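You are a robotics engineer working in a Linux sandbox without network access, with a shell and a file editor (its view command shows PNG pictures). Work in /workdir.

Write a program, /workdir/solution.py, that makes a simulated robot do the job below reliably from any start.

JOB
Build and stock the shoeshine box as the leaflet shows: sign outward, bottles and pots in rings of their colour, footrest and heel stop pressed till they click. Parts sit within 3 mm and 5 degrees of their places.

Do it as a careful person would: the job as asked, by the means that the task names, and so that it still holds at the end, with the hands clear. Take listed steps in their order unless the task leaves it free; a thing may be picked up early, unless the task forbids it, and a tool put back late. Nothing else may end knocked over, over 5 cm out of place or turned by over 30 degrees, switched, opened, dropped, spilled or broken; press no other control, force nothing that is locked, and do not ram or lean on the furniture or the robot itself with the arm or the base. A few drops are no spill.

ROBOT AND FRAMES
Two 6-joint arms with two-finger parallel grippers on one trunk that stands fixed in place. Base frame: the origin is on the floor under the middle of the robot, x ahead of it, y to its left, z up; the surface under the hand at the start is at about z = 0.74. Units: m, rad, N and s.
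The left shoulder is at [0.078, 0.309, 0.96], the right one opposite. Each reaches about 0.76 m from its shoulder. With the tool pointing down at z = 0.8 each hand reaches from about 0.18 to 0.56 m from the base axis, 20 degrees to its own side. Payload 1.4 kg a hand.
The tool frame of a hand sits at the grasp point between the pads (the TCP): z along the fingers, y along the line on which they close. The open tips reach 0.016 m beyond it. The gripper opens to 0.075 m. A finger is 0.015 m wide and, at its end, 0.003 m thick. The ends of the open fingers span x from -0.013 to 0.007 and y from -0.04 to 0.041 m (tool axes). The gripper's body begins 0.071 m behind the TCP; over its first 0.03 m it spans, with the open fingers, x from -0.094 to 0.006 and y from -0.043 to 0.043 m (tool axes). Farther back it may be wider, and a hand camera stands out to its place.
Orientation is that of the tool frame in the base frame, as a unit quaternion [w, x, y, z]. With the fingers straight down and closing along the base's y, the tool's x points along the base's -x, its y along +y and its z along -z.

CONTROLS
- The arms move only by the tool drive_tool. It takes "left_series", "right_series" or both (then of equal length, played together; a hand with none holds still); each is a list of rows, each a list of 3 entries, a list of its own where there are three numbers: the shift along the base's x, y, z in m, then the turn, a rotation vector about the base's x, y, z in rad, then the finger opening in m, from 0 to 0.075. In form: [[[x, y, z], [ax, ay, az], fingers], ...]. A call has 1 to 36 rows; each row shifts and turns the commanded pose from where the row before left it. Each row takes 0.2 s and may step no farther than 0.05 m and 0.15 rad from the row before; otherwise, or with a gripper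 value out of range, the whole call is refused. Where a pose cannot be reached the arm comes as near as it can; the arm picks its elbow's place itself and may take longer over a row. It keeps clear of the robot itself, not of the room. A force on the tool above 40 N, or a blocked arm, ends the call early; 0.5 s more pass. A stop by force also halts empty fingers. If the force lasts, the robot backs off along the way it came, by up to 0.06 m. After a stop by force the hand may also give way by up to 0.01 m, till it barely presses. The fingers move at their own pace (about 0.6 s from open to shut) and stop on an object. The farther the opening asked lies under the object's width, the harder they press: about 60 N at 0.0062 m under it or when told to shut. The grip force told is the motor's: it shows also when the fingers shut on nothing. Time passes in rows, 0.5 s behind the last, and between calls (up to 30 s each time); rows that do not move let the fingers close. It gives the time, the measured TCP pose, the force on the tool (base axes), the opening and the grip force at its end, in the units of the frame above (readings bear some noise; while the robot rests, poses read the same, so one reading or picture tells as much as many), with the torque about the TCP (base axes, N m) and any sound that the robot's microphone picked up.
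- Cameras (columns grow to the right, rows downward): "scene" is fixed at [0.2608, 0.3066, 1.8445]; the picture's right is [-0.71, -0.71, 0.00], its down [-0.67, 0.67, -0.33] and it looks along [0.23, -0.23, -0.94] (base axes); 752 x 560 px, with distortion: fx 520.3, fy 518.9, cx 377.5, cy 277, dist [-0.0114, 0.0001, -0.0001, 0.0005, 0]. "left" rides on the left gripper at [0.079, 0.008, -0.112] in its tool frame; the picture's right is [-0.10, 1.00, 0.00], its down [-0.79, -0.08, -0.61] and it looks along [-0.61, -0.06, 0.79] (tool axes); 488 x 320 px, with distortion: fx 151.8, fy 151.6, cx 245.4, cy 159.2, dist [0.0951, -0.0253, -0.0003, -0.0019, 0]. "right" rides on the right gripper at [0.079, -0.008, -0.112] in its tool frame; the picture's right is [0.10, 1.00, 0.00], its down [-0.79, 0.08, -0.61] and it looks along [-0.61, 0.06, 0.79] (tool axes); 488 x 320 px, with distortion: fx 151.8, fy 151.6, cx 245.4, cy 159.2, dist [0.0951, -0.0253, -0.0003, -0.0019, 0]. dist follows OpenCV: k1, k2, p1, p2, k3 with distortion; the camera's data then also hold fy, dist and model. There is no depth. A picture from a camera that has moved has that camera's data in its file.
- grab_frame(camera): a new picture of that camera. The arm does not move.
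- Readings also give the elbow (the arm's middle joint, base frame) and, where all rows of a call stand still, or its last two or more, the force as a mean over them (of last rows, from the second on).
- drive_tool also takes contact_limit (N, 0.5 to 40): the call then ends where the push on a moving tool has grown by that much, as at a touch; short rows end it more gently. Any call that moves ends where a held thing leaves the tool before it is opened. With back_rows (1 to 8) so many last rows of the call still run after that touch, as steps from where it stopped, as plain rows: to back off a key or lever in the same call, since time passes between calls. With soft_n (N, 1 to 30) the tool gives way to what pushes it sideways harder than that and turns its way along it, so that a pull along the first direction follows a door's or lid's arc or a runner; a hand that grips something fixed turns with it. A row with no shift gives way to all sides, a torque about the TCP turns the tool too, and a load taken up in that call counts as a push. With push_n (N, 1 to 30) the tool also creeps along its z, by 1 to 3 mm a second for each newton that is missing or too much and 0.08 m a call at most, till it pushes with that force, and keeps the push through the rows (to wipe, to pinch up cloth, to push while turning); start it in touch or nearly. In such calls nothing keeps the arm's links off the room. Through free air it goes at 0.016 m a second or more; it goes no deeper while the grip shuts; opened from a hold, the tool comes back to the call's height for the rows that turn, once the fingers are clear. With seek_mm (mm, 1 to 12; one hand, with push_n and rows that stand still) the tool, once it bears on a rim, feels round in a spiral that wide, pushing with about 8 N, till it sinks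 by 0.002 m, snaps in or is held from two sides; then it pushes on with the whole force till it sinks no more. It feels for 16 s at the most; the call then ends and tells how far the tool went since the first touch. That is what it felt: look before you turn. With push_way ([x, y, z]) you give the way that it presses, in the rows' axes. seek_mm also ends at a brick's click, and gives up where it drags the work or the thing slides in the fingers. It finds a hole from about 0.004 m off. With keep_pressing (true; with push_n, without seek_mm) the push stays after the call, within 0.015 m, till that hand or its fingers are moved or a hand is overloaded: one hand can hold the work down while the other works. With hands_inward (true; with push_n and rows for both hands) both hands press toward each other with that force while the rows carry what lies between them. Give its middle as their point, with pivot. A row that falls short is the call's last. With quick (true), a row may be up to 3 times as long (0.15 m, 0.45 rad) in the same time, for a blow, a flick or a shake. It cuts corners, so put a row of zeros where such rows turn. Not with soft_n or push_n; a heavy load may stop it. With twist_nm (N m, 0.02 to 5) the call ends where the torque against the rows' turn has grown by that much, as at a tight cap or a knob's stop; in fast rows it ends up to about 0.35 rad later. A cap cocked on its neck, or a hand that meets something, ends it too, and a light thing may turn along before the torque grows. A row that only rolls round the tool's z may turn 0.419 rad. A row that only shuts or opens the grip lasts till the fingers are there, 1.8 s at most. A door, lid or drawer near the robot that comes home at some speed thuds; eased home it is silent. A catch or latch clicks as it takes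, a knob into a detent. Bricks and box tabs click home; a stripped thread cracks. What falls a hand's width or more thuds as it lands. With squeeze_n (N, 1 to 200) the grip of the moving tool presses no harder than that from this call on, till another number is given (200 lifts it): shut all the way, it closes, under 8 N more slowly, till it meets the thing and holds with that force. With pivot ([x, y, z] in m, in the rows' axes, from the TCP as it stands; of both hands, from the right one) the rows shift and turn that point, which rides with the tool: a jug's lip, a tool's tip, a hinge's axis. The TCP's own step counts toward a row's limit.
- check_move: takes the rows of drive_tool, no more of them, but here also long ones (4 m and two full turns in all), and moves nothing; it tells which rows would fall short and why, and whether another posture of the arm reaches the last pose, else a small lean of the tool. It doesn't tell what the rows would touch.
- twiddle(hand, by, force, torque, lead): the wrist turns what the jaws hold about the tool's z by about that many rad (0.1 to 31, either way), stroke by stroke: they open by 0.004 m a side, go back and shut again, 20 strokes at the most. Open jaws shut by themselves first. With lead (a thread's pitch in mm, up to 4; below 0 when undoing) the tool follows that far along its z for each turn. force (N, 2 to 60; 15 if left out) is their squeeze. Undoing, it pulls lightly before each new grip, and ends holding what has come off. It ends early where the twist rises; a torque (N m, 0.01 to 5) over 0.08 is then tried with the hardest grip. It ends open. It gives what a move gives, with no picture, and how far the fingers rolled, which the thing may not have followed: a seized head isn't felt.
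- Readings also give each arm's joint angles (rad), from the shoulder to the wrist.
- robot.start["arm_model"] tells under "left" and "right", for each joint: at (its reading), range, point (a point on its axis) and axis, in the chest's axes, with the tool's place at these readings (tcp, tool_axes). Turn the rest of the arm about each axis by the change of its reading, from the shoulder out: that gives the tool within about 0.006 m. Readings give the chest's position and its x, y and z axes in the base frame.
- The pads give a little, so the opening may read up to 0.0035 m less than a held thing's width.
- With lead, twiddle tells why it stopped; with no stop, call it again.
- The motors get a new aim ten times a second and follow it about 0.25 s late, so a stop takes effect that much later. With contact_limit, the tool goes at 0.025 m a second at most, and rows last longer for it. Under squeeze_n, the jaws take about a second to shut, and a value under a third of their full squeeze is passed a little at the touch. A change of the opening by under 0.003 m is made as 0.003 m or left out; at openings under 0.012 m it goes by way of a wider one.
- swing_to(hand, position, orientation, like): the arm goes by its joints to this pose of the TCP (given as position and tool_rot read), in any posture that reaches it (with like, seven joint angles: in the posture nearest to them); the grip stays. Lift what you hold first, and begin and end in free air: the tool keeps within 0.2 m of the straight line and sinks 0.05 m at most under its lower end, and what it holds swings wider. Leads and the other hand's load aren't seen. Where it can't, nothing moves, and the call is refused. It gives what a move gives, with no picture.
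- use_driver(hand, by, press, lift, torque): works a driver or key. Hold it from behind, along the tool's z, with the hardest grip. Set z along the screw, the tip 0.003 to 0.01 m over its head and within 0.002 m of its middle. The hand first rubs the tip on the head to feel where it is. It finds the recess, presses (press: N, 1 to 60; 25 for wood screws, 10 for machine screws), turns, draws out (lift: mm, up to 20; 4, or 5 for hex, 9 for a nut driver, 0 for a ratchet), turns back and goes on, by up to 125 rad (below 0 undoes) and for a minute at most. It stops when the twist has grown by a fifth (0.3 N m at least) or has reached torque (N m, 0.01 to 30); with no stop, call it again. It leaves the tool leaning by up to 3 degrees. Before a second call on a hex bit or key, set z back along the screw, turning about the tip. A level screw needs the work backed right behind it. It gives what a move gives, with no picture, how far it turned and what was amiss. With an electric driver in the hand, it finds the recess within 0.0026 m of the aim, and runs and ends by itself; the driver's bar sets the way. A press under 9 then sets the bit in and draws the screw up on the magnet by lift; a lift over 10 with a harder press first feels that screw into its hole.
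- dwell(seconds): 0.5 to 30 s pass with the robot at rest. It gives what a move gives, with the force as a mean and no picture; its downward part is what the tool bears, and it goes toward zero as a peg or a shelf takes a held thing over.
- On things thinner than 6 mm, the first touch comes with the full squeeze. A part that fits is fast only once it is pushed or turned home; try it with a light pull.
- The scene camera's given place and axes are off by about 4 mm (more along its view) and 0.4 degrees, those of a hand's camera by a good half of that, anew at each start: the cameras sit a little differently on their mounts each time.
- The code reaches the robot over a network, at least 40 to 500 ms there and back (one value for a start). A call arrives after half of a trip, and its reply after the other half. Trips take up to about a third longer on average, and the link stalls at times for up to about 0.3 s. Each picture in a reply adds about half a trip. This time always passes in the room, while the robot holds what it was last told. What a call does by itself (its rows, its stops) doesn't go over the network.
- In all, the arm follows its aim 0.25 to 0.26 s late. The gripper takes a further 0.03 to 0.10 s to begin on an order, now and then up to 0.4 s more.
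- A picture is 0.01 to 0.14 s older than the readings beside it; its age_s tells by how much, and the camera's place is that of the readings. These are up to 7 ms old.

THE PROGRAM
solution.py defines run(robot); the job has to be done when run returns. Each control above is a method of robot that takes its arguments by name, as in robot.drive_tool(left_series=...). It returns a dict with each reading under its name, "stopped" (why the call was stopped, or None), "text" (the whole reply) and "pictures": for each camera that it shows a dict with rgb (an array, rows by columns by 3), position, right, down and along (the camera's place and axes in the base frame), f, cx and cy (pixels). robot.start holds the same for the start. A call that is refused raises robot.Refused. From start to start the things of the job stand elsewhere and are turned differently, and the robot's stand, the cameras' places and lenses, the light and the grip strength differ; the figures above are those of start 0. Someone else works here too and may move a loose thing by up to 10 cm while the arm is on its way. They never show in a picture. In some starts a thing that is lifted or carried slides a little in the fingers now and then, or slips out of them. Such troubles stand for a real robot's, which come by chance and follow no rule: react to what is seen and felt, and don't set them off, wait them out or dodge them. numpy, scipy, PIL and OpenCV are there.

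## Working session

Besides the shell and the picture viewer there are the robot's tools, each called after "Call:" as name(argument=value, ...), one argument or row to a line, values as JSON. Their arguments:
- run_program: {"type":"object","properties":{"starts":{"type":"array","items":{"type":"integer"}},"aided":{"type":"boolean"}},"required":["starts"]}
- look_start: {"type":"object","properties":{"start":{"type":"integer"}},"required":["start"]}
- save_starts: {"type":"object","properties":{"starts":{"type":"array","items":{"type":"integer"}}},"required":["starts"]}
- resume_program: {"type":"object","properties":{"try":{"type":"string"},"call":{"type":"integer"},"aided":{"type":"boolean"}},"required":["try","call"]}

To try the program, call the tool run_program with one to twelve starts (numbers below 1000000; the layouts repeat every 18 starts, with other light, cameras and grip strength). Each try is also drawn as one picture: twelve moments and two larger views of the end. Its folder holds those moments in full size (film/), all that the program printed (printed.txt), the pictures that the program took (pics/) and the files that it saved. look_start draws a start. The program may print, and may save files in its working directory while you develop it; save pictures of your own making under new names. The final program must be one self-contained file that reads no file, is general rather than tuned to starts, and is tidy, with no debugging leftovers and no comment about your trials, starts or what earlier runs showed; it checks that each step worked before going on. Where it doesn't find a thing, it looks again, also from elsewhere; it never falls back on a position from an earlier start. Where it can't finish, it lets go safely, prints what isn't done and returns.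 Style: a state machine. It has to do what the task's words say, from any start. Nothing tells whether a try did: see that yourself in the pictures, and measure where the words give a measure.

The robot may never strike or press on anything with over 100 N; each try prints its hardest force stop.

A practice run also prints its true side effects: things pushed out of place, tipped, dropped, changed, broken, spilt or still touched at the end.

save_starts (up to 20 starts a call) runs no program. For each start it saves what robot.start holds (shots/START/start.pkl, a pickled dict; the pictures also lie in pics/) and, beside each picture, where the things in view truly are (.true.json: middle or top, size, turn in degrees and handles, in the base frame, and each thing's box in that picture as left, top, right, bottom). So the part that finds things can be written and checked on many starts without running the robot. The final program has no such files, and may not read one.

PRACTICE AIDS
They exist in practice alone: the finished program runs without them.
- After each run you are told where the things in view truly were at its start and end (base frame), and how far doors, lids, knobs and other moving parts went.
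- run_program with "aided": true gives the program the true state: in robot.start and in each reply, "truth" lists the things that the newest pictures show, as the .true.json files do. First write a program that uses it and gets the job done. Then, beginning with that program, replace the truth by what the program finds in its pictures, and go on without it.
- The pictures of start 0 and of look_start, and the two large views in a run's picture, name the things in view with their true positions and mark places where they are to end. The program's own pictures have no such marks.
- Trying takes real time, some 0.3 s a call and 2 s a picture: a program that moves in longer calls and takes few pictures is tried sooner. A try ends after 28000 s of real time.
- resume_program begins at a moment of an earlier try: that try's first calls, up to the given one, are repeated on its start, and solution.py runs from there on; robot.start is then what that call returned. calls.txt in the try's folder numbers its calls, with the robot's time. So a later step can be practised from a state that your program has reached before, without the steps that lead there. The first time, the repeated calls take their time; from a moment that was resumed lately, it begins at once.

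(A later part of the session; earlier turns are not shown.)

Call:
run_program(
  starts=[100,101,102,103,104,105,106,107,108,109,110,111],
)

```text
start 100: the program ran to its end; ended at 1213 s after 640 calls; force stops 0; side effects: none; picture: runs/035_start100/film.png
truly, at the start (base frame, m): box frame middle [0.384, 0.013, 0.811], turned -85.0 degrees; sign panel middle [0.455, 0.335, 0.765], turned -90.0 degrees; long panel middle [0.535, 0.335, 0.765], turned -90.0 degrees; end panel middle [0.495, 0.41, 0.765], turned -90.0 degrees; end panel middle [0.495, 0.26, 0.765], turned -90.0 degrees; brown dye bottle middle [0.298, -0.342, 0.787], turned 94.0 degrees; black dye bottle middle [0.519, -0.125, 0.787], turned -71.0 degrees; white dye bottle middle [0.374, -0.239, 0.787], turned -92.0 degrees; round dauber middle [0.365, -0.17, 0.788], turned -75.0 degrees; round dauber middle [0.577, 0.093, 0.788], turned -96.0 degrees; black cream pot middle [0.429, -0.348, 0.777], turned -102.0 degrees; red cream pot middle [0.436, -0.182, 0.777], turned 175.0 degrees; brown cream pot middle [0.342, -0.416, 0.777], turned 114.0 degrees; well deck middle [0.305, 0.335, 0.76], turned -90.0 degrees; buffing brush middle [0.23, -0.184, 0.755], turned 122.0 degrees; pillar middle [0.236, -0.275, 0.775], turned 114.0 degrees
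truly, at the end (base frame, m): box frame middle [0.383, 0.013, 0.811], turned -85.0 degrees; sign panel middle [0.313, 0.008, 0.773], turned -85.0 degrees; end panel middle [0.393, -0.104, 0.773], turned 5.0 degrees; brown dye bottle middle [0.331, 0.09, 0.799], turned 139.0 degrees; black dye bottle middle [0.333, 0.044, 0.799], turned 11.0 degrees; white dye bottle middle [0.338, -0.003, 0.799], turned 5.0 degrees; round dauber middle [0.341, -0.045, 0.8], turned 1.0 degrees; round dauber middle [0.345, -0.083, 0.8], turned -117.0 degrees; black cream pot middle [0.423, 0.077, 0.789], turned -116.0 degrees; red cream pot middle [0.427, 0.016, 0.789], turned -177.0 degrees; brown cream pot middle [0.431, -0.047, 0.789], turned -165.0 degrees; well deck middle [0.383, 0.012, 0.798], turned -85.0 degrees; buffing brush middle [0.382, 0.011, 0.812], turned 95.0 degrees; pillar middle [0.39, -0.072, 0.837], turned 177.0 degrees; pillar middle [0.377, 0.097, 0.837], turned 28.0 degrees; footrest middle [0.384, 0.011, 0.881], turned -85.0 degrees
The box is built and stocked.

start 101: the program ran to its end; ended at 1687 s after 775 calls; force stops 0; side effects: none; picture: runs/035_start101/film.png
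truly, at the start (base frame, m): box frame middle [0.521, 0.035, 0.811], turned -99.0 degrees; sign panel middle [0.505, 0.335, 0.765], turned -90.0 degrees; long panel middle [0.585, 0.335, 0.765], turned -90.0 degrees; end panel middle [0.545, 0.41, 0.765], turned -90.0 degrees; end panel middle [0.545, 0.26, 0.765], turned -90.0 degrees; brown dye bottle middle [0.28, -0.183, 0.787], turned -94.0 degrees; black dye bottle middle [0.291, -0.266, 0.787], turned 93.0 degrees; white dye bottle middle [0.627, -0.28, 0.787], turned 169.0 degrees; round dauber middle [0.362, 0.056, 0.788], turned 115.0 degrees; round dauber middle [0.376, -0.246, 0.788], turned -154.0 degrees; black cream pot middle [0.609, -0.157, 0.777], turned -124.0 degrees; red cream pot middle [0.737, -0.292, 0.777], turned 98.0 degrees; brown cream pot middle [0.35, -0.128, 0.777], turned 17.0 degrees; well deck middle [0.355, 0.335, 0.76], turned -90.0 degrees; buffing brush middle [0.312, -0.436, 0.755], turned -59.0 degrees; pillar middle [0.436, -0.198, 0.775], turned 60.0 degrees
truly, at the end (base frame, m): box frame middle [0.52, 0.036, 0.811], turned -99.0 degrees; sign panel middle [0.451, 0.047, 0.773], turned -99.0 degrees; end panel middle [0.501, -0.081, 0.773], turned 171.0 degrees; brown dye bottle middle [0.486, 0.124, 0.799], turned -57.0 degrees; black dye bottle middle [0.479, 0.078, 0.799], turned 141.0 degrees; white dye bottle middle [0.471, 0.032, 0.799], turned -106.0 degrees; round dauber middle [0.465, -0.01, 0.8], turned 144.0 degrees; round dauber middle [0.458, -0.049, 0.8], turned -175.0 degrees; black cream pot middle [0.572, 0.089, 0.789], turned -79.0 degrees; red cream pot middle [0.562, 0.028, 0.789], turned 62.0 degrees; brown cream pot middle [0.553, -0.033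, 0.789], turned 1.0 degrees; well deck middle [0.519, 0.035, 0.798], turned -99.0 degrees; buffing brush middle [0.517, 0.034, 0.812], turned 80.0 degrees; pillar middle [0.533, 0.119, 0.837], turned 48.0 degrees; pillar middle [0.506, -0.049, 0.837], turned 42.0 degrees; footrest middle [0.52, 0.034, 0.881], turned -99.0 degrees
The box is built and stocked.

start 102: the program ran to its end; ended at 1465 s after 701 calls; force stops 0; side effects: none; picture: runs/035_start102/film.png
truly, at the start (base frame, m): box frame middle [0.455, 0.028, 0.811], turned -88.0 degrees; sign panel middle [0.505, 0.335, 0.765], turned -90.0 degrees; long panel middle [0.585, 0.335, 0.765], turned -90.0 degrees; end panel middle [0.545, 0.41, 0.765], turned -90.0 degrees; end panel middle [0.545, 0.26, 0.765], turned -90.0 degrees; brown dye bottle middle [0.631, -0.172, 0.787], turned 123.0 degrees; black dye bottle middle [0.547, -0.217, 0.787], turned -68.0 degrees; white dye bottle middle [0.508, -0.455, 0.787], turned -131.0 degrees; round dauber middle [0.426, -0.236, 0.788], turned 48.0 degrees; round dauber middle [0.463, -0.157, 0.788], turned 117.0 degrees; black cream pot middle [0.428, -0.314, 0.777], turned 145.0 degrees; red cream pot middle [0.284, -0.266, 0.777], turned -106.0 degrees; brown cream pot middle [0.709, -0.33, 0.777], turned 157.0 degrees; well deck middle [0.355, 0.335, 0.76], turned -90.0 degrees; buffing brush middle [0.33, -0.378, 0.755], turned -29.0 degrees; pillar middle [0.614, 0.054, 0.775], turned 131.0 degrees
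truly, at the end (base frame, m): box frame middle [0.454, 0.028, 0.811], turned -88.0 degrees; sign panel middle [0.384, 0.026, 0.773], turned -88.0 degrees; end panel middle [0.458, -0.09, 0.773], turned -178.0 degrees; end panel middle [0.45, 0.146, 0.773], turned 2.0 degrees; brown dye bottle middle [0.405, 0.108, 0.799], turned 137.0 degrees; black dye bottle middle [0.408, 0.063, 0.799], turned -33.0 degrees; white dye bottle middle [0.407, 0.016, 0.799], turned -61.0 degrees; round dauber middle [0.408, -0.027, 0.8], turned 37.0 degrees; round dauber middle [0.409, -0.064, 0.8], turned -166.0 degrees; black cream pot middle [0.495, 0.091, 0.789], turned -119.0 degrees; red cream pot middle [0.497, 0.031, 0.789], turned -139.0 degrees; brown cream pot middle [0.499, -0.032, 0.789], turned 108.0 degrees; well deck middle [0.454, 0.029, 0.798], turned -88.0 degrees; buffing brush middle [0.453, 0.028, 0.812], turned 92.0 degrees; pillar middle [0.456, -0.057, 0.837], turned 132.0 degrees; pillar middle [0.451, 0.113, 0.837], turned 5.0 degrees
The box is built and stocked.

start 103: the program ran to its end; ended at 2115 s after 1060 calls; force stops 0; side effects: none; picture: runs/035_start103/film.png
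truly, at the start (base frame, m): box frame middle [0.447, 0.016, 0.811], turned 89.0 degrees; sign panel middle [0.505, 0.335, 0.765], turned -90.0 degrees; long panel middle [0.585, 0.335, 0.765], turned -90.0 degrees; end panel middle [0.545, 0.41, 0.765], turned -90.0 degrees; end panel middle [0.545, 0.26, 0.765], turned -90.0 degrees; brown dye bottle middle [0.547, -0.266, 0.787], turned -89.0 degrees; black dye bottle middle [0.507, -0.16, 0.787], turned -57.0 degrees; white dye bottle middle [0.434, -0.31, 0.787], turned 112.0 degrees; round dauber middle [0.386, -0.158, 0.788], turned -81.0 degrees; round dauber middle [0.356, -0.327, 0.788], turned -80.0 degrees; black cream pot middle [0.59, -0.135, 0.777], turned -133.0 degrees; red cream pot middle [0.561, -0.395, 0.777], turned 177.0 degrees; brown cream pot middle [0.48, -0.247, 0.777], turned -33.0 degrees; well deck middle [0.355, 0.335, 0.76], turned -90.0 degrees; buffing brush middle [0.415, -0.458, 0.755], turned 60.0 degrees; pillar middle [0.361, -0.236, 0.775], turned -43.0 degrees
truly, at the end (base frame, m): box frame middle [0.499, 0.036, 0.811], turned 88.0 degrees; long panel middle [0.428, 0.039, 0.773], turned -92.0 degrees; end panel middle [0.494, -0.082, 0.773], turned 178.0 degrees; end panel middle [0.503, 0.154, 0.773], turned 177.0 degrees; brown dye bottle middle [0.541, -0.048, 0.799], turned -91.0 degrees; black dye bottle middle [0.543, -0.002, 0.799], turned -35.0 degrees; white dye bottle middle [0.545, 0.045, 0.799], turned 157.0 degrees; round dauber middle [0.546, 0.09, 0.8], turned -29.0 degrees; round dauber middle [0.547, 0.126, 0.8], turned -70.0 degrees; black cream pot middle [0.452, -0.024, 0.789], turned -115.0 degrees; red cream pot middle [0.455, 0.038, 0.789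], turned -157.0 degrees; brown cream pot middle [0.457, 0.099, 0.789], turned -16.0 degrees; well deck middle [0.499, 0.037, 0.798], turned 88.0 degrees; buffing brush middle [0.498, 0.036, 0.812], turned 88.0 degrees; pillar middle [0.495, -0.049, 0.837], turned -21.0 degrees; pillar middle [0.502, 0.121, 0.837], turned 133.0 degrees
Not done: heel stop (the heel stop does not sit right).

start 104: the program ran to its end; ended at 1311 s after 705 calls; force stops 0; side effects: none; picture: runs/035_start104/film.png
truly, at the start (base frame, m): box frame middle [0.414, 0.027, 0.811], turned -100.0 degrees; sign panel middle [0.455, 0.335, 0.765], turned -90.0 degrees; long panel middle [0.535, 0.335, 0.765], turned -90.0 degrees; end panel middle [0.495, 0.41, 0.765], turned -90.0 degrees; end panel middle [0.495, 0.26, 0.765], turned -90.0 degrees; brown dye bottle middle [0.366, -0.224, 0.787], turned -170.0 degrees; black dye bottle middle [0.209, -0.318, 0.787], turned 180.0 degrees; white dye bottle middle [0.584, -0.176, 0.787], turned 28.0 degrees; round dauber middle [0.475, -0.19, 0.788], turned -168.0 degrees; round dauber middle [0.42, -0.187, 0.788], turned 49.0 degrees; black cream pot middle [0.565, 0.099, 0.777], turned -102.0 degrees; red cream pot middle [0.376, -0.32, 0.777], turned -166.0 degrees; brown cream pot middle [0.455, -0.363, 0.777], turned 70.0 degrees; well deck middle [0.305, 0.335, 0.76], turned -90.0 degrees; buffing brush middle [0.244, -0.154, 0.755], turned -132.0 degrees; pillar middle [0.556, -0.395, 0.775], turned -81.0 degrees
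truly, at the end (base frame, m): box frame middle [0.414, 0.027, 0.811], turned -100.0 degrees; sign panel middle [0.345, 0.04, 0.773], turned -100.0 degrees; end panel middle [0.393, -0.089, 0.773], turned -10.0 degrees; brown dye bottle middle [0.381, 0.115, 0.799], turned -170.0 degrees; black dye bottle middle [0.373, 0.069, 0.799], turned -1.0 degrees; white dye bottle middle [0.366, 0.023, 0.799], turned 63.0 degrees; round dauber middle [0.352, -0.057, 0.8], turned -118.0 degrees; round dauber middle [0.357, -0.019, 0.8], turned 100.0 degrees; black cream pot middle [0.467, 0.081, 0.789], turned -108.0 degrees; red cream pot middle [0.456, 0.018, 0.789], turned -127.0 degrees; brown cream pot middle [0.446, -0.044, 0.789], turned 125.0 degrees; well deck middle [0.413, 0.026, 0.798], turned -100.0 degrees; buffing brush middle [0.413, 0.027, 0.812], turned -99.0 degrees; pillar middle [0.399, -0.057, 0.837], turned 29.0 degrees; pillar middle [0.428, 0.11, 0.837], turned -57.0 degrees; footrest middle [0.414, 0.026, 0.881], turned -100.0 degrees
The box is built and stocked.

start 105: the program ran to its end; ended at 1533 s after 849 calls; force stops 0; side effects: none; picture: runs/035_start105/film.png
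truly, at the start (base frame, m): box frame middle [0.554, 0.016, 0.811], turned 86.0 degrees; sign panel middle [0.505, 0.335, 0.765], turned -90.0 degrees; long panel middle [0.585, 0.335, 0.765], turned -90.0 degrees; end panel middle [0.545, 0.41, 0.765], turned -90.0 degrees; end panel middle [0.545, 0.26, 0.765], turned -90.0 degrees; brown dye bottle middle [0.299, -0.418, 0.787], turned 17.0 degrees; black dye bottle middle [0.257, -0.153, 0.787], turned 31.0 degrees; white dye bottle middle [0.428, -0.353, 0.787], turned -83.0 degrees; round dauber middle [0.394, -0.175, 0.788], turned -26.0 degrees; round dauber middle [0.224, 0.044, 0.788], turned -127.0 degrees; black cream pot middle [0.446, -0.46, 0.777], turned 47.0 degrees; red cream pot middle [0.672, -0.247, 0.777], turned -87.0 degrees; brown cream pot middle [0.3, -0.062, 0.777], turned 120.0 degrees; well deck middle [0.355, 0.335, 0.76], turned -90.0 degrees; buffing brush middle [0.344, -0.325, 0.755], turned -20.0 degrees; pillar middle [0.489, -0.157, 0.775], turned 177.0 degrees
truly, at the end (base frame, m): box frame middle [0.51, 0.02, 0.811], turned 94.0 degrees; long panel middle [0.44, 0.015, 0.773], turned -86.0 degrees; end panel middle [0.5, 0.137, 0.773], turned -176.0 degrees; end panel middle [0.518, -0.098, 0.773], turned 4.0 degrees; brown dye bottle middle [0.562, -0.058, 0.799], turned 31.0 degrees; black dye bottle middle [0.557, -0.012, 0.799], turned -18.0 degrees; white dye bottle middle [0.554, 0.034, 0.799], turned -39.0 degrees; round dauber middle [0.55, 0.077, 0.8], turned 36.0 degrees; round dauber middle [0.547, 0.115, 0.8], turned -104.0 degrees; black cream pot middle [0.47, -0.045, 0.789], turned 54.0 degrees; red cream pot middle [0.465, 0.016, 0.789], turned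 -62.0 degrees; brown cream pot middle [0.46, 0.079, 0.789], turned -139.0 degrees; well deck middle [0.509, 0.019, 0.798], turned 94.0 degrees; buffing brush middle [0.51, 0.022, 0.812], turned 95.0 degrees; pillar middle [0.503, 0.105, 0.837], turned -158.0 degrees; pillar middle [0.517, -0.065, 0.837], turned -156.0 degrees
The box is built and stocked.

start 106: the program ran to its end; ended at 1466 s after 861 calls; force stops 0; side effects: none; picture: runs/035_start106/film.png
truly, at the start (base frame, m): box frame middle [0.423, -0.02, 0.811], turned 99.0 degrees; sign panel middle [0.455, 0.285, 0.765], turned -90.0 degrees; long panel middle [0.535, 0.285, 0.765], turned -90.0 degrees; end panel middle [0.495, 0.36, 0.765], turned -90.0 degrees; end panel middle [0.495, 0.21, 0.765], turned -90.0 degrees; brown dye bottle middle [0.267, -0.268, 0.787], turned -2.0 degrees; black dye bottle middle [0.276, -0.366, 0.787], turned -32.0 degrees; white dye bottle middle [0.573, -0.273, 0.787], turned -37.0 degrees; round dauber middle [0.439, -0.319, 0.788], turned -106.0 degrees; round dauber middle [0.668, -0.386, 0.788], turned 156.0 degrees; black cream pot middle [0.388, -0.266, 0.777], turned 7.0 degrees; red cream pot middle [0.422, -0.485, 0.777], turned 64.0 degrees; brown cream pot middle [0.413, -0.405, 0.777], turned -6.0 degrees; well deck middle [0.305, 0.285, 0.76], turned -90.0 degrees; buffing brush middle [0.342, -0.359, 0.755], turned -92.0 degrees; pillar middle [0.453, -0.22, 0.775], turned 177.0 degrees
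truly, at the end (base frame, m): box frame middle [0.423, -0.019, 0.811], turned 99.0 degrees; long panel middle [0.353, -0.029, 0.773], turned -81.0 degrees; end panel middle [0.404, 0.098, 0.773], turned -171.0 degrees; end panel middle [0.441, -0.136, 0.773], turned -171.0 degrees; brown dye bottle middle [0.479, -0.093, 0.799], turned -1.0 degrees; black dye bottle middle [0.474, -0.048, 0.799], turned 66.0 degrees; white dye bottle middle [0.467, -0.002, 0.799], turned -4.0 degrees; round dauber middle [0.46, 0.041, 0.8], turned -81.0 degrees; round dauber middle [0.452, 0.079, 0.8], turned -100.0 degrees; black cream pot middle [0.388, -0.086, 0.789], turned 159.0 degrees; red cream pot middle [0.378, -0.025, 0.789], turned 159.0 degrees; brown cream pot middle [0.37, 0.036, 0.789], turned 29.0 degrees; well deck middle [0.422, -0.019, 0.798], turned 99.0 degrees; buffing brush middle [0.423, -0.02, 0.812], turned 100.0 degrees; pillar middle [0.435, -0.103, 0.837], turned -140.0 degrees; pillar middle [0.41, 0.064, 0.837], turned 164.0 degrees
The box is built and stocked.

start 107: the program ran to its end; ended at 1457 s after 709 calls; force stops 0; side effects: none; picture: runs/035_start107/film.png
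truly, at the start (base frame, m): box frame middle [0.39, 0.105, 0.811], turned -94.0 degrees; sign panel middle [0.455, 0.435, 0.765], turned -90.0 degrees; long panel middle [0.535, 0.435, 0.765], turned -90.0 degrees; end panel middle [0.495, 0.51, 0.765], turned -90.0 degrees; end panel middle [0.495, 0.36, 0.765], turned -90.0 degrees; brown dye bottle middle [0.303, -0.07, 0.787], turned 20.0 degrees; black dye bottle middle [0.529, -0.133, 0.787], turned -167.0 degrees; white dye bottle middle [0.293, -0.13, 0.787], turned 27.0 degrees; round dauber middle [0.531, 0.069, 0.788], turned 143.0 degrees; round dauber middle [0.362, -0.202, 0.788], turned -18.0 degrees; black cream pot middle [0.612, -0.143, 0.777], turned -87.0 degrees; red cream pot middle [0.557, 0.174, 0.777], turned 69.0 degrees; brown cream pot middle [0.299, -0.216, 0.777], turned -42.0 degrees; well deck middle [0.305, 0.435, 0.76], turned -90.0 degrees; buffing brush middle [0.421, -0.289, 0.755], turned 0.0 degrees; pillar middle [0.424, -0.37, 0.775], turned -145.0 degrees
truly, at the end (base frame, m): box frame middle [0.39, 0.105, 0.811], turned -94.0 degrees; sign panel middle [0.32, 0.11, 0.773], turned -94.0 degrees; end panel middle [0.383, -0.012, 0.773], turned 177.0 degrees; end panel middle [0.397, 0.223, 0.773], turned 176.0 degrees; brown dye bottle middle [0.348, 0.19, 0.799], turned 62.0 degrees; black dye bottle middle [0.347, 0.144, 0.799], turned -137.0 degrees; white dye bottle middle [0.344, 0.098, 0.799], turned 72.0 degrees; round dauber middle [0.337, 0.017, 0.8], turned 102.0 degrees; round dauber middle [0.339, 0.054, 0.8], turned 49.0 degrees; black cream pot middle [0.438, 0.165, 0.789], turned -19.0 degrees; red cream pot middle [0.434, 0.103, 0.789], turned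 37.0 degrees; brown cream pot middle [0.431, 0.04, 0.789], turned -17.0 degrees; well deck middle [0.39, 0.106, 0.798], turned -94.0 degrees; buffing brush middle [0.389, 0.103, 0.812], turned 86.0 degrees; pillar middle [0.385, 0.021, 0.837], turned -101.0 degrees; pillar middle [0.395, 0.191, 0.837], turned 113.0 degrees
The box is built and stocked.

start 108: the program ran to its end; ended at 1392 s after 732 calls; force stops 0; side effects: none; picture: runs/035_start108/film.png
truly, at the start (base frame, m): box frame middle [0.447, 0.077, 0.811], turned -91.0 degrees; sign panel middle [0.505, 0.385, 0.765], turned -90.0 degrees; long panel middle [0.585, 0.385, 0.765], turned -90.0 degrees; end panel middle [0.545, 0.46, 0.765], turned -90.0 degrees; end panel middle [0.545, 0.31, 0.765], turned -90.0 degrees; brown dye bottle middle [0.271, -0.144, 0.787], turned 157.0 degrees; black dye bottle middle [0.331, -0.167, 0.787], turned -107.0 degrees; white dye bottle middle [0.302, -0.079, 0.787], turned -134.0 degrees; round dauber middle [0.652, -0.294, 0.788], turned -134.0 degrees; round dauber middle [0.704, -0.097, 0.788], turned -81.0 degrees; black cream pot middle [0.392, -0.232, 0.777], turned -29.0 degrees; red cream pot middle [0.474, -0.27, 0.777], turned 34.0 degrees; brown cream pot middle [0.537, -0.398, 0.777], turned 5.0 degrees; well deck middle [0.355, 0.385, 0.76], turned -90.0 degrees; buffing brush middle [0.293, -0.266, 0.755], turned -131.0 degrees; pillar middle [0.594, -0.008, 0.775], turned -72.0 degrees
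truly, at the end (base frame, m): box frame middle [0.447, 0.077, 0.811], turned -91.0 degrees; sign panel middle [0.377, 0.079, 0.773], turned -91.0 degrees; end panel middle [0.444, -0.041, 0.773], turned 178.0 degrees; end panel middle [0.449, 0.195, 0.773], turned 178.0 degrees; brown dye bottle middle [0.401, 0.16, 0.799], turned -154.0 degrees; black dye bottle middle [0.4, 0.114, 0.799], turned -136.0 degrees; white dye bottle middle [0.399, 0.067, 0.799], turned -157.0 degrees; round dauber middle [0.399, 0.023, 0.8], turned -107.0 degrees; round dauber middle [0.397, -0.014, 0.8], turned -93.0 degrees; black cream pot middle [0.491, 0.137, 0.789], turned -15.0 degrees; red cream pot middle [0.49, 0.076, 0.789], turned 76.0 degrees; brown cream pot middle [0.489, 0.014, 0.789], turned 44.0 degrees; well deck middle [0.446, 0.077, 0.798], turned -91.0 degrees; buffing brush middle [0.445, 0.074, 0.812], turned -92.0 degrees; pillar middle [0.444, -0.007, 0.837], turned -59.0 degrees; pillar middle [0.449, 0.162, 0.837], turned -100.0 degrees
The box is built and stocked.

start 109: the program ran to its end; ended at 1647 s after 730 calls; force stops 0; side effects: none; picture: runs/035_start109/film.png
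truly, at the start (base frame, m): box frame middle [0.393, 0.065, 0.811], turned -89.0 degrees; sign panel middle [0.455, 0.385, 0.765], turned -90.0 degrees; long panel middle [0.535, 0.385, 0.765], turned -90.0 degrees; end panel middle [0.495, 0.46, 0.765], turned -90.0 degrees; end panel middle [0.495, 0.31, 0.765], turned -90.0 degrees; brown dye bottle middle [0.282, -0.4, 0.787], turned -58.0 degrees; black dye bottle middle [0.36, -0.351, 0.787], turned 110.0 degrees; white dye bottle middle [0.285, -0.22, 0.787], turned 39.0 degrees; round dauber middle [0.553, -0.026, 0.788], turned 133.0 degrees; round dauber middle [0.512, -0.112, 0.788], turned 156.0 degrees; black cream pot middle [0.543, 0.086, 0.777], turned 22.0 degrees; red cream pot middle [0.49, -0.194, 0.777], turned 101.0 degrees; brown cream pot middle [0.406, -0.164, 0.777], turned -91.0 degrees; well deck middle [0.305, 0.385, 0.76], turned -90.0 degrees; buffing brush middle [0.517, -0.375, 0.755], turned 171.0 degrees; pillar middle [0.34, -0.293, 0.775], turned -98.0 degrees
truly, at the end (base frame, m): box frame middle [0.392, 0.065, 0.811], turned -89.0 degrees; sign panel middle [0.322, 0.063, 0.773], turned -89.0 degrees; end panel middle [0.396, -0.053, 0.773], turned -179.0 degrees; end panel middle [0.389, 0.183, 0.773], turned -179.0 degrees; brown dye bottle middle [0.344, 0.146, 0.799], turned -44.0 degrees; black dye bottle middle [0.345, 0.099, 0.799], turned -137.0 degrees; white dye bottle middle [0.345, 0.052, 0.799], turned 113.0 degrees; round dauber middle [0.347, -0.029, 0.8], turned -174.0 degrees; round dauber middle [0.346, 0.008, 0.8], turned -138.0 degrees; black cream pot middle [0.434, 0.127, 0.789], turned 62.0 degrees; red cream pot middle [0.435, 0.065, 0.789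], turned 134.0 degrees; brown cream pot middle [0.438, 0.002, 0.789], turned -31.0 degrees; well deck middle [0.392, 0.064, 0.798], turned -89.0 degrees; buffing brush middle [0.392, 0.064, 0.812], turned -88.0 degrees; pillar middle [0.39, 0.149, 0.837], turned -24.0 degrees; pillar middle [0.394, -0.021, 0.837], turned -43.0 degrees
The box is built and stocked.

start 110: the program ran to its end; ended at 1524 s after 722 calls; force stops 0; side effects: none; picture: runs/035_start110/film.png
truly, at the start (base frame, m): box frame middle [0.456, 0.15, 0.811], turned -92.0 degrees; sign panel middle [0.505, 0.485, 0.765], turned -90.0 degrees; long panel middle [0.585, 0.485, 0.765], turned -90.0 degrees; end panel middle [0.545, 0.56, 0.765], turned -90.0 degrees; end panel middle [0.545, 0.41, 0.765], turned -90.0 degrees; brown dye bottle middle [0.254, -0.145, 0.787], turned 98.0 degrees; black dye bottle middle [0.484, -0.125, 0.787], turned -121.0 degrees; white dye bottle middle [0.315, -0.105, 0.787], turned 24.0 degrees; round dauber middle [0.281, -0.007, 0.788], turned -26.0 degrees; round dauber middle [0.377, -0.031, 0.788], turned 121.0 degrees; black cream pot middle [0.597, 0.298, 0.777], turned -81.0 degrees; red cream pot middle [0.415, -0.103, 0.777], turned 144.0 degrees; brown cream pot middle [0.637, -0.196, 0.777], turned 170.0 degrees; well deck middle [0.355, 0.485, 0.76], turned -90.0 degrees; buffing brush middle [0.289, -0.307, 0.755], turned 82.0 degrees; pillar middle [0.623, 0.161, 0.775], turned 55.0 degrees
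truly, at the end (base frame, m): box frame middle [0.456, 0.15, 0.811], turned -92.0 degrees; sign panel middle [0.386, 0.154, 0.773], turned -92.0 degrees; end panel middle [0.451, 0.033, 0.773], turned 178.0 degrees; end panel middle [0.46, 0.268, 0.773], turned -2.0 degrees; brown dye bottle middle [0.412, 0.235, 0.799], turned 143.0 degrees; black dye bottle middle [0.412, 0.189, 0.799], turned -80.0 degrees; white dye bottle middle [0.408, 0.143, 0.799], turned 63.0 degrees; round dauber middle [0.406, 0.061, 0.8], turned 2.0 degrees; round dauber middle [0.407, 0.1, 0.8], turned 132.0 degrees; black cream pot middle [0.501, 0.211, 0.789], turned -116.0 degrees; red cream pot middle [0.499, 0.149, 0.789], turned 170.0 degrees; brown cream pot middle [0.496, 0.087, 0.789], turned 169.0 degrees; well deck middle [0.456, 0.151, 0.798], turned -92.0 degrees; buffing brush middle [0.456, 0.151, 0.812], turned 88.0 degrees; pillar middle [0.452, 0.066, 0.837], turned 58.0 degrees; pillar middle [0.46, 0.235, 0.837], turned -122.0 degrees
The box is built and stocked.

start 111: the program ran to its end; ended at 1299 s after 662 calls; force stops 0; side effects: none; picture: runs/035_start111/film.png
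truly, at the start (base frame, m): box frame middle [0.441, 0.057, 0.811], turned -88.0 degrees; sign panel middle [0.505, 0.385, 0.765], turned -90.0 degrees; long panel middle [0.585, 0.385, 0.765], turned -90.0 degrees; end panel middle [0.545, 0.46, 0.765], turned -90.0 degrees; end panel middle [0.545, 0.31, 0.765], turned -90.0 degrees; brown dye bottle middle [0.271, -0.213, 0.787], turned 166.0 degrees; black dye bottle middle [0.264, -0.316, 0.787], turned -80.0 degrees; white dye bottle middle [0.484, -0.263, 0.787], turned 19.0 degrees; round dauber middle [0.529, -0.124, 0.788], turned -137.0 degrees; round dauber middle [0.309, -0.141, 0.788], turned 25.0 degrees; black cream pot middle [0.332, -0.3, 0.777], turned -93.0 degrees; red cream pot middle [0.646, -0.197, 0.777], turned 150.0 degrees; brown cream pot middle [0.619, -0.039, 0.777], turned 103.0 degrees; well deck middle [0.355, 0.385, 0.76], turned -90.0 degrees; buffing brush middle [0.393, -0.234, 0.755], turned 83.0 degrees; pillar middle [0.785, -0.135, 0.775], turned 57.0 degrees
truly, at the end (base frame, m): box frame middle [0.441, 0.058, 0.811], turned -89.0 degrees; sign panel middle [0.371, 0.056, 0.773], turned -89.0 degrees; end panel middle [0.444, -0.06, 0.773], turned -179.0 degrees; brown dye bottle middle [0.392, 0.139, 0.799], turned -138.0 degrees; black dye bottle middle [0.393, 0.092, 0.799], turned -2.0 degrees; white dye bottle middle [0.394, 0.047, 0.799], turned 80.0 degrees; round dauber middle [0.396, -0.035, 0.8], turned -157.0 degrees; round dauber middle [0.394, 0.003, 0.8], turned 45.0 degrees; black cream pot middle [0.482, 0.12, 0.789], turned 58.0 degrees; red cream pot middle [0.483, 0.059, 0.789], turned -177.0 degrees; brown cream pot middle [0.486, -0.003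, 0.789], turned 69.0 degrees; well deck middle [0.44, 0.058, 0.798], turned -89.0 degrees; buffing brush middle [0.44, 0.057, 0.812], turned 92.0 degrees; pillar middle [0.443, -0.028, 0.837], turned 73.0 degrees; pillar middle [0.438, 0.142, 0.837], turned -138.0 degrees; footrest middle [0.441, 0.056, 0.881], turned -89.0 degrees
The box is built and stocked.
```

View /workdir/runs/035_start103/film.png

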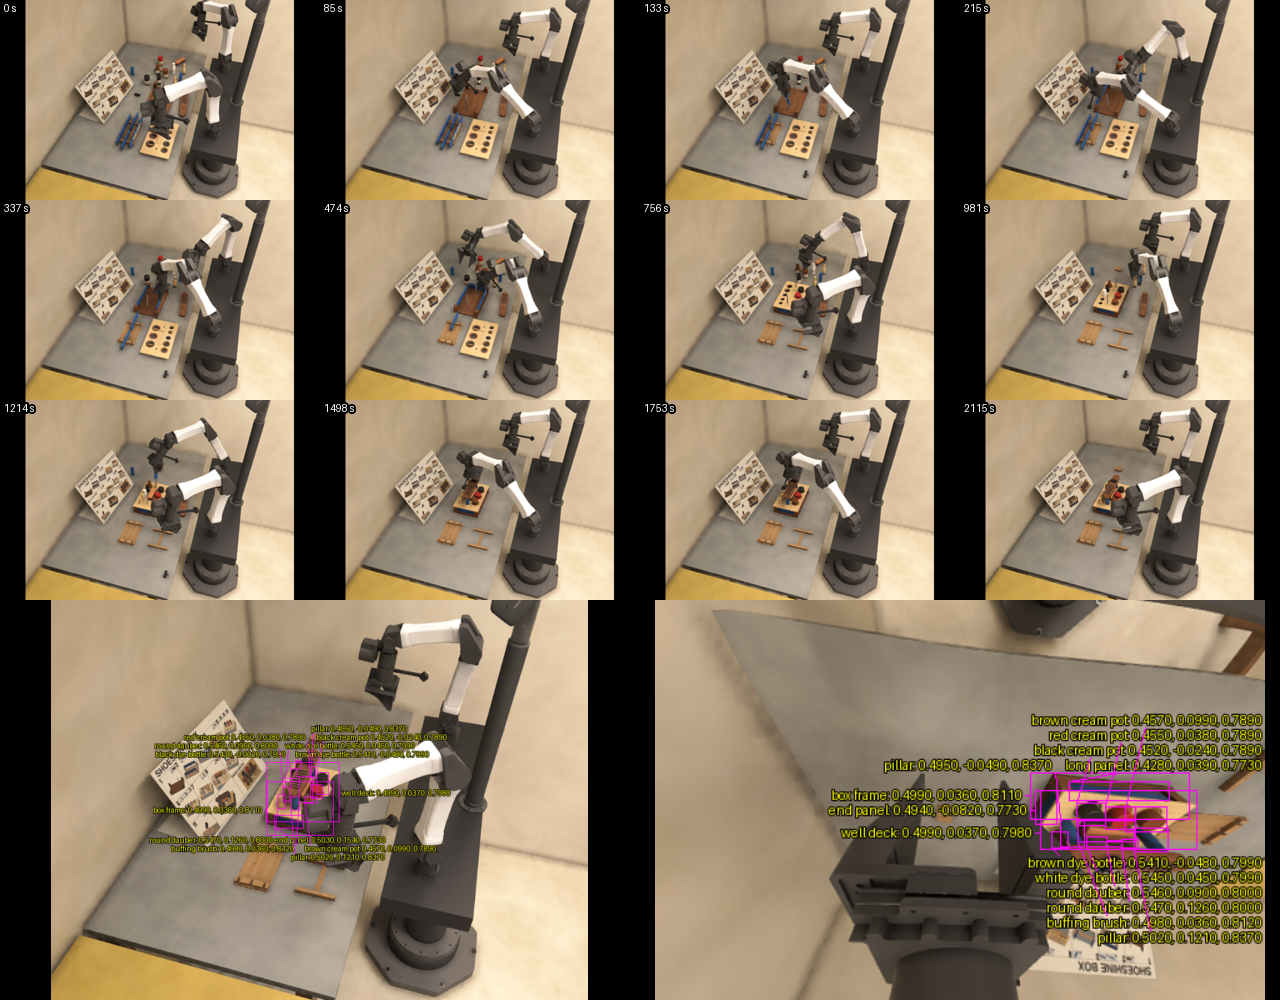

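```bash
cd /workdir; ls runs/035_start103 runs/035_start103/film; ls runs/035_start103/pics | wc -l; ls runs/035_start103/pics | tail -5; head -c 1500 runs/035_start103/calls.txt; echo; grep -n -i "heard\|stop" runs/035_*/calls.txt | cut -c1-220 | head -60; cat dev/rec.py dev/lim.py
```

```text
runs/035_start103:
calls.txt
film
film.png
pics
printed.txt
solution.py

runs/035_start103/film:
00_0s.png
01_85s.png
02_133s.png
03_215s.png
04_337s.png
05_474s.png
06_756s.png
07_981s.png
08_1214s.png
09_1498s.png
10_1753s.png
11_2115s.png
986
989_right.png
991_right.json
991_right.png
999_right.json
999_right.png
1 3.8 s drive_tool
2 8.7 s drive_tool
3 8.8 s grab_frame
4 12.0 s drive_tool
5 12.1 s grab_frame
6 16.0 s drive_tool
7 16.1 s grab_frame
8 18.9 s drive_tool
9 19.1 s grab_frame
10 22.7 s drive_tool
11 22.8 s grab_frame
12 25.8 s drive_tool
13 25.9 s grab_frame
14 29.3 s drive_tool
15 29.4 s grab_frame
16 33.0 s drive_tool
17 33.1 s grab_frame
18 36.1 s drive_tool
19 36.3 s grab_frame
20 40.5 s drive_tool
21 40.6 s grab_frame
22 40.9 s grab_frame
23 73.9 s drive_tool
24 74.1 s grab_frame
25 84.8 s drive_tool
26 85.7 s drive_tool
27 85.8 s grab_frame
28 88.9 s drive_tool
29 89.0 s grab_frame
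30 91.4 s drive_tool
31 91.5 s grab_frame
32 93.2 s drive_tool
33 93.4 s grab_frame
34 101.4 s drive_tool
35 101.5 s grab_frame
36 103.8 s drive_tool
37 103.9 s grab_frame
38 106.1 s drive_tool
39 106.2 s grab_frame
40 107.8 s drive_tool
41 110.3 s drive_tool
42 110.5 s grab_frame
43 118.5 s drive_tool
44 119.4 s drive_tool
45 119.5 s grab_frame
46 122.8 s drive_tool
47 123.0 s grab_frame
48 124.8 s drive_tool
49 124.9 s grab_frame
50 133.3 s drive_tool
51 137.5 s drive_tool
52 137.7 s grab_frame
53 140.8 s drive_tool
54 146.4 s drive_tool
55 146.5 s grab_frame
56 151.7 s drive_tool
57 151.8 s grab_frame
58 154.1 s drive_tool
59 154.2 s grab_frame
60 156.3 s drive_tool
61 156.5 s grab_frame
62 158.4 s drive_tool
63 160.8 s drive_tool
64 161.0 s grab_frame
65 167.9 s drive_tool
66 168.7 s drive_tool
67 168.9 s grab_frame
68 171.9 s drive_tool
69 172.1 s grab_frame
70 173.7 s drive_tool
71 17


# ---- dev wrapper
import pickle as _pickle, time as _time, traceback as _tb
_real_run = run
_T = {}
def _fmt(a):
    if isinstance(a, (float, np.floating)): return '%.2f' % a
    if isinstance(a, (np.ndarray, list)) and len(a) and not isinstance(a[0], str): return '[' + ' '.join('%.*f' % (1 if abs(np.asarray(a, float)).max() > 1.5 else 2, x) for x in np.ravel(a)) + ']'
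    return str(a)
def trace(*a):
    r = _T['r']; r.put(('trace', {}, dict(n=r.n, a=a[:3]))) if a[0] == '==' else 0; _T['f'].write('%d %.0fs ' % (r.n, r.t) + ' '.join(_fmt(x) for x in a) + '\n'); _T['f'].flush()
_TN = {'box frame': 'frame', 'well deck': 'deck', 'buffing brush': 'brush', 'round dauber': 'dauber'}
def _true(th):
    c = [t for t in _T['r'].truth if th.name.startswith(_TN.get(t['name'], t['name'].replace(' dye', '').replace(' cream', '')))]
    t = min(c, key=lambda t: norm(t['centre'] - th.middle), default=None)
    return t if t and norm(t['centre'] - th.middle) < 0.03 else None
def report(job):
    g = job.things[job.step.guide if job.hop.final else 'frame']; a, b = _true(job.thing), _true(g)
    sd = np.sqrt(np.diag(job.world.belief.doubt(job.thing.against(g))))[:3] / MM
    f = job.world.views[-1].fits.get(job.thing)
    o = 'sd' + _fmt(sd) + (' fit %.2f' % f.support if f else ' nofit')
    if a and b: o += ' err' + _fmt((job.thing.middle - g.middle - a['centre'] + b['centre']) / MM + 1e-9) + ' tilt %s' % a['tilt']
    return o
def cheat(job):
    t = _true(job.frame)
    if t and job.frame.pose[:2, 0] @ [np.cos(t['yaw'] * DEG), np.sin(t['yaw'] * DEG)] < 0:
        trace('CHEAT flip'); job.world.turn_round(job.frame)
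def seen(world, view, arm):
    _T['r'].put(('belief', {}, dict(n=_T['r'].n, cam=view.pose, side=arm and arm.side, things={t.name: t.pose for t in world.known()}, table=world.table, stands=[a.stand.local for a in world.arms],
        arms=[(a.posture, a.gap, a.camera.local, a.errors.copy(), a.band.copy()) for a in world.arms],
        fits={t.name: (f.pose, f.support, f.fill, f.shown, f.moved) for t, f in view.fits.items() if f})))
    bad = ['%s %s%.2f/%.2f/%.2f' % (t.name, 'moved ' * int(f.moved), f.support, f.fill, f.shown) for t, f in view.fits.items() if f and (f.moved or not f.good and (f.shown > .5 or t.parent in world.arms))]
    if bad: trace('   view', arm and arm.side, ', '.join(bad))
def _enc(a): return ('#arm', a.side) if isinstance(a, Arm) else ('#thing', a.name) if isinstance(a, Thing) else ('#ground', 0) if isinstance(a, Ground) else a
def _wrap(name):
    f = getattr(World, name)
    def g(self, *a, **kw):
        top = not _T.get('depth'); _T['depth'] = _T.get('depth', 0) + 1
        if top: _T['r'].put(('op', {}, dict(name=name, args=[_enc(x) for x in a], kw={k: _enc(x) for k, x in kw.items()})))
        try: return f(self, *a, **kw)
        finally: _T['depth'] -= 1
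    setattr(World, name, g)
for _n in 'forget look confirm find_again find_all take leave lose turn_round pin write_off jolt slide'.split():
    if hasattr(World, _n): _wrap(_n)
class _Rec:
    def __init__(s, robot):
        s._r = robot; s.Refused = robot.Refused; s.start = robot.start; s.truth = robot.start.get('truth', []); s.t = 0
        s.f = open('log.pkl', 'wb'); s.n = 0; s.put(('start', {}, robot.start))
    def put(s, e):
        if e[0] == 'grab_frame': e = (e[0], e[1], {**e[2], 'n': s.n, 'pictures': {k: {**p, 'rgb': None} for k, p in e[2]['pictures'].items()}})
        _pickle.dump(e, s.f); s.f.flush()
    def __getattr__(s, name):
        def call(**kw):
            r = getattr(s._r, name)(**kw); s.n += 1; s.put((name, kw, r)); s.t = r.get('time_s', s.t)
            if name == 'grab_frame': s.truth = r.get('truth', [])
            else:
                x = [l for l in r['text'].split('\n') if l.strip() and not l.startswith(('left_', 'right_', 'chest', 'time_s', 'left joints', 'right joints', 'stops so far'))]
                if x: trace('   text', ' / '.join(x)[:200])
            if s.t > _T.get('limit', 2500): raise SystemError('dev time limit')
            return r
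        return call
def run(robot):
    r = _T['r'] = _Rec(robot); _T['f'] = open('trace.txt', 'w'); t = _time.time(); c = _time.process_time()
    try: _real_run(r)
    except Exception: print('limit' if r.t > _T['limit'] else _tb.format_exc()[-700:])
    print('calls', r.n, 'real %.0f cpu %.0f' % (_time.time() - t, _time.process_time() - c))
_T['limit']=2600
```

```bash
cd /workdir; cat mont.py | head -30; awk '$2>1300' runs/035_start103/calls.txt | head -3; ls runs/035_start103/pics/*.png | sed 's/.*\///' | sort -n | awk -F_ '$1>690' | tr '\n' ' ' | sed 's/.png//g; s/_left/L/g; s/_right/R/g'
```

```text
import sys,cv2,numpy as np
# usage: mont.py out scale cols files...
out,sc,cols=sys.argv[1],float(sys.argv[2]),int(sys.argv[3])
ims=[]
for f in sys.argv[4:]:
    im=cv2.imread(f)
    if im.shape[0]==320: im=im[::-1,::-1]
    im=cv2.resize(im,None,fx=sc,fy=sc,interpolation=cv2.INTER_CUBIC if sc>1 else cv2.INTER_AREA).copy()
    cv2.putText(im,f.split('/')[-1][:-4],(3,14),0,0.5,(0,255,255),1)
    ims.append(im)
h=max(i.shape[0] for i in ims);w=max(i.shape[1] for i in ims)
rows=(len(ims)+cols-1)//cols
M=np.zeros((rows*h,cols*w,3),np.uint8)
for k,i in enumerate(ims): M[k//cols*h:k//cols*h+i.shape[0],k%cols*w:k%cols*w+i.shape[1]]=i
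cv2.imwrite(out,M)
693 1305.3 s drive_tool
694 1307.2 s drive_tool
695 1308.5 s drive_tool
692R 694R 696R 698R 700R 703R 706R 708R 710R 712R 714R 716R 718R 720L 722L 723R 725L 726R 728L 729R 732L 733R 735L 736R 738L 739R 742L 743R 748L 750L 752L 755L 757R 759R 760L 762R 763L 765R 766L 768R 769L 772R 773L 775R 776L 778R 779L 785R 786L 789L 791L 793L 795L 797R 799R 800L 802R 803L 805R 806L 808R 809L 819R 820L 824R 826R 828R 836R 840L 843L 845L 847L 855L 857L 861R 863R 865R 867R 869R 871R 880R 884L 886L 888L 890L 892L 894L 896L 904L 906L 910R 912R 914R 917R 919R 921R 929R 932R 934R 936R 938R 940R 942R 950R 954L 956L 959L 961L 963L 965L 967L 975L 977L 981R 983R 985R 987R 989R 991R 999R 1004L 1006L 1008L 1010L 1012L 1014L 1022L 1026R 1028R 1030R 1032R 1034R 1036R 1038R 1047R 1051L 1053L 1055L 1057L 1059L 1061L 1069L 1073R 1075R 1077R 1079R 1081R 1083R 1085R 1087R 1096R 1100L 1102L 1104L 1106L 1108L 1110L 1112L 1120L 
```

```bash
cd /workdir; P=runs/035_start103/pics; python mont.py v/a.png 1 3 $P/742_left.png $P/752_left.png $P/755_left.png $P/768_right.png $P/778_right.png $P/785_right.png $P/799_right.png $P/808_right.png $P/819_right.png $P/828_right.png $P/847_left.png $P/1120_left.png; sed -n '715,830p' runs/035_start103/calls.txt | awk '{printf "%s:%s:%s ",$1,$2,substr($4,1,2)}'
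```

```text
715:1343.8:dr 716:1344.0:gr 717:1344.5:gr 718:1347.3:dr 719:1347.5:gr 720:1348.0:gr 721:1350.4:dr 722:1350.6:gr 723:1351.2:gr 724:1353.8:dr 725:1354.0:gr 726:1354.5:gr 727:1359.8:dr 728:1362.4:dr 729:1365.7:dr 730:1367.2:dr 731:1369.5:dr 732:1369.6:gr 733:1370.5:gr 734:1377.4:dr 735:1378.2:dr 736:1378.4:gr 737:1381.3:dr 738:1381.5:gr 739:1383.0:dr 740:1383.1:gr 741:1390.0:dr 742:1390.1:gr 743:1395.7:dr 744:1395.9:gr 745:1398.9:dr 746:1399.1:gr 747:1399.9:gr 748:1402.2:dr 749:1402.4:gr 750:1403.2:gr 751:1405.7:dr 752:1405.9:gr 753:1406.6:gr 754:1408.7:dr 755:1408.9:gr 756:1409.6:gr 757:1414.8:dr 758:1417.5:dr 759:1420.7:dr 760:1424.6:dr 761:1428.9:dr 762:1433.5:dr 763:1435.0:dr 764:1437.4:dr 765:1437.5:gr 766:1438.7:gr 767:1447.0:dr 768:1451.7:dr 769:1452.6:dr 770:1452.7:gr 771:1456.3:dr 772:1456.5:gr 773:1458.5:dr 774:1458.7:gr 775:1462.0:dr 776:1465.3:dr 777:1469.1:dr 778:1473.4:dr 779:1478.1:dr 780:1479.5:dr 781:1481.8:dr 782:1482.0:gr 783:1487.5:dr 784:1493.0:dr 785:1494.3:dr 786:1494.5:gr 787:1497.7:dr 788:1497.8:gr 789:1500.5:dr 790:1500.6:gr 791:1502.3:dr 792:1502.5:gr 793:1505.5:dr 794:1508.8:dr 795:1512.7:dr 796:1517.1:dr 797:1521.7:dr 798:1523.4:dr 799:1525.7:dr 800:1525.9:gr 801:1532.1:dr 802:1532.3:gr 803:1537.9:dr 804:1542.9:dr 805:1543.7:dr 806:1543.9:gr 807:1547.4:dr 808:1547.6:gr 809:1549.7:dr 810:1549.8:gr 811:1555.0:dr 812:1555.1:gr 813:1558.0:dr 814:1558.2:gr 815:1560.6:dr 816:1560.8:gr 817:1564.0:dr 818:1567.3:dr 819:1571.2:dr 820:1575.4:dr 821:1580.1:dr 822:1581.6:dr 823:1583.9:dr 824:1584.0:gr 825:1589.4:dr 826:1594.8:dr 827:1595.7:dr 828:1595.9:gr 829:1599.0:dr 830:1599.2:gr 
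```

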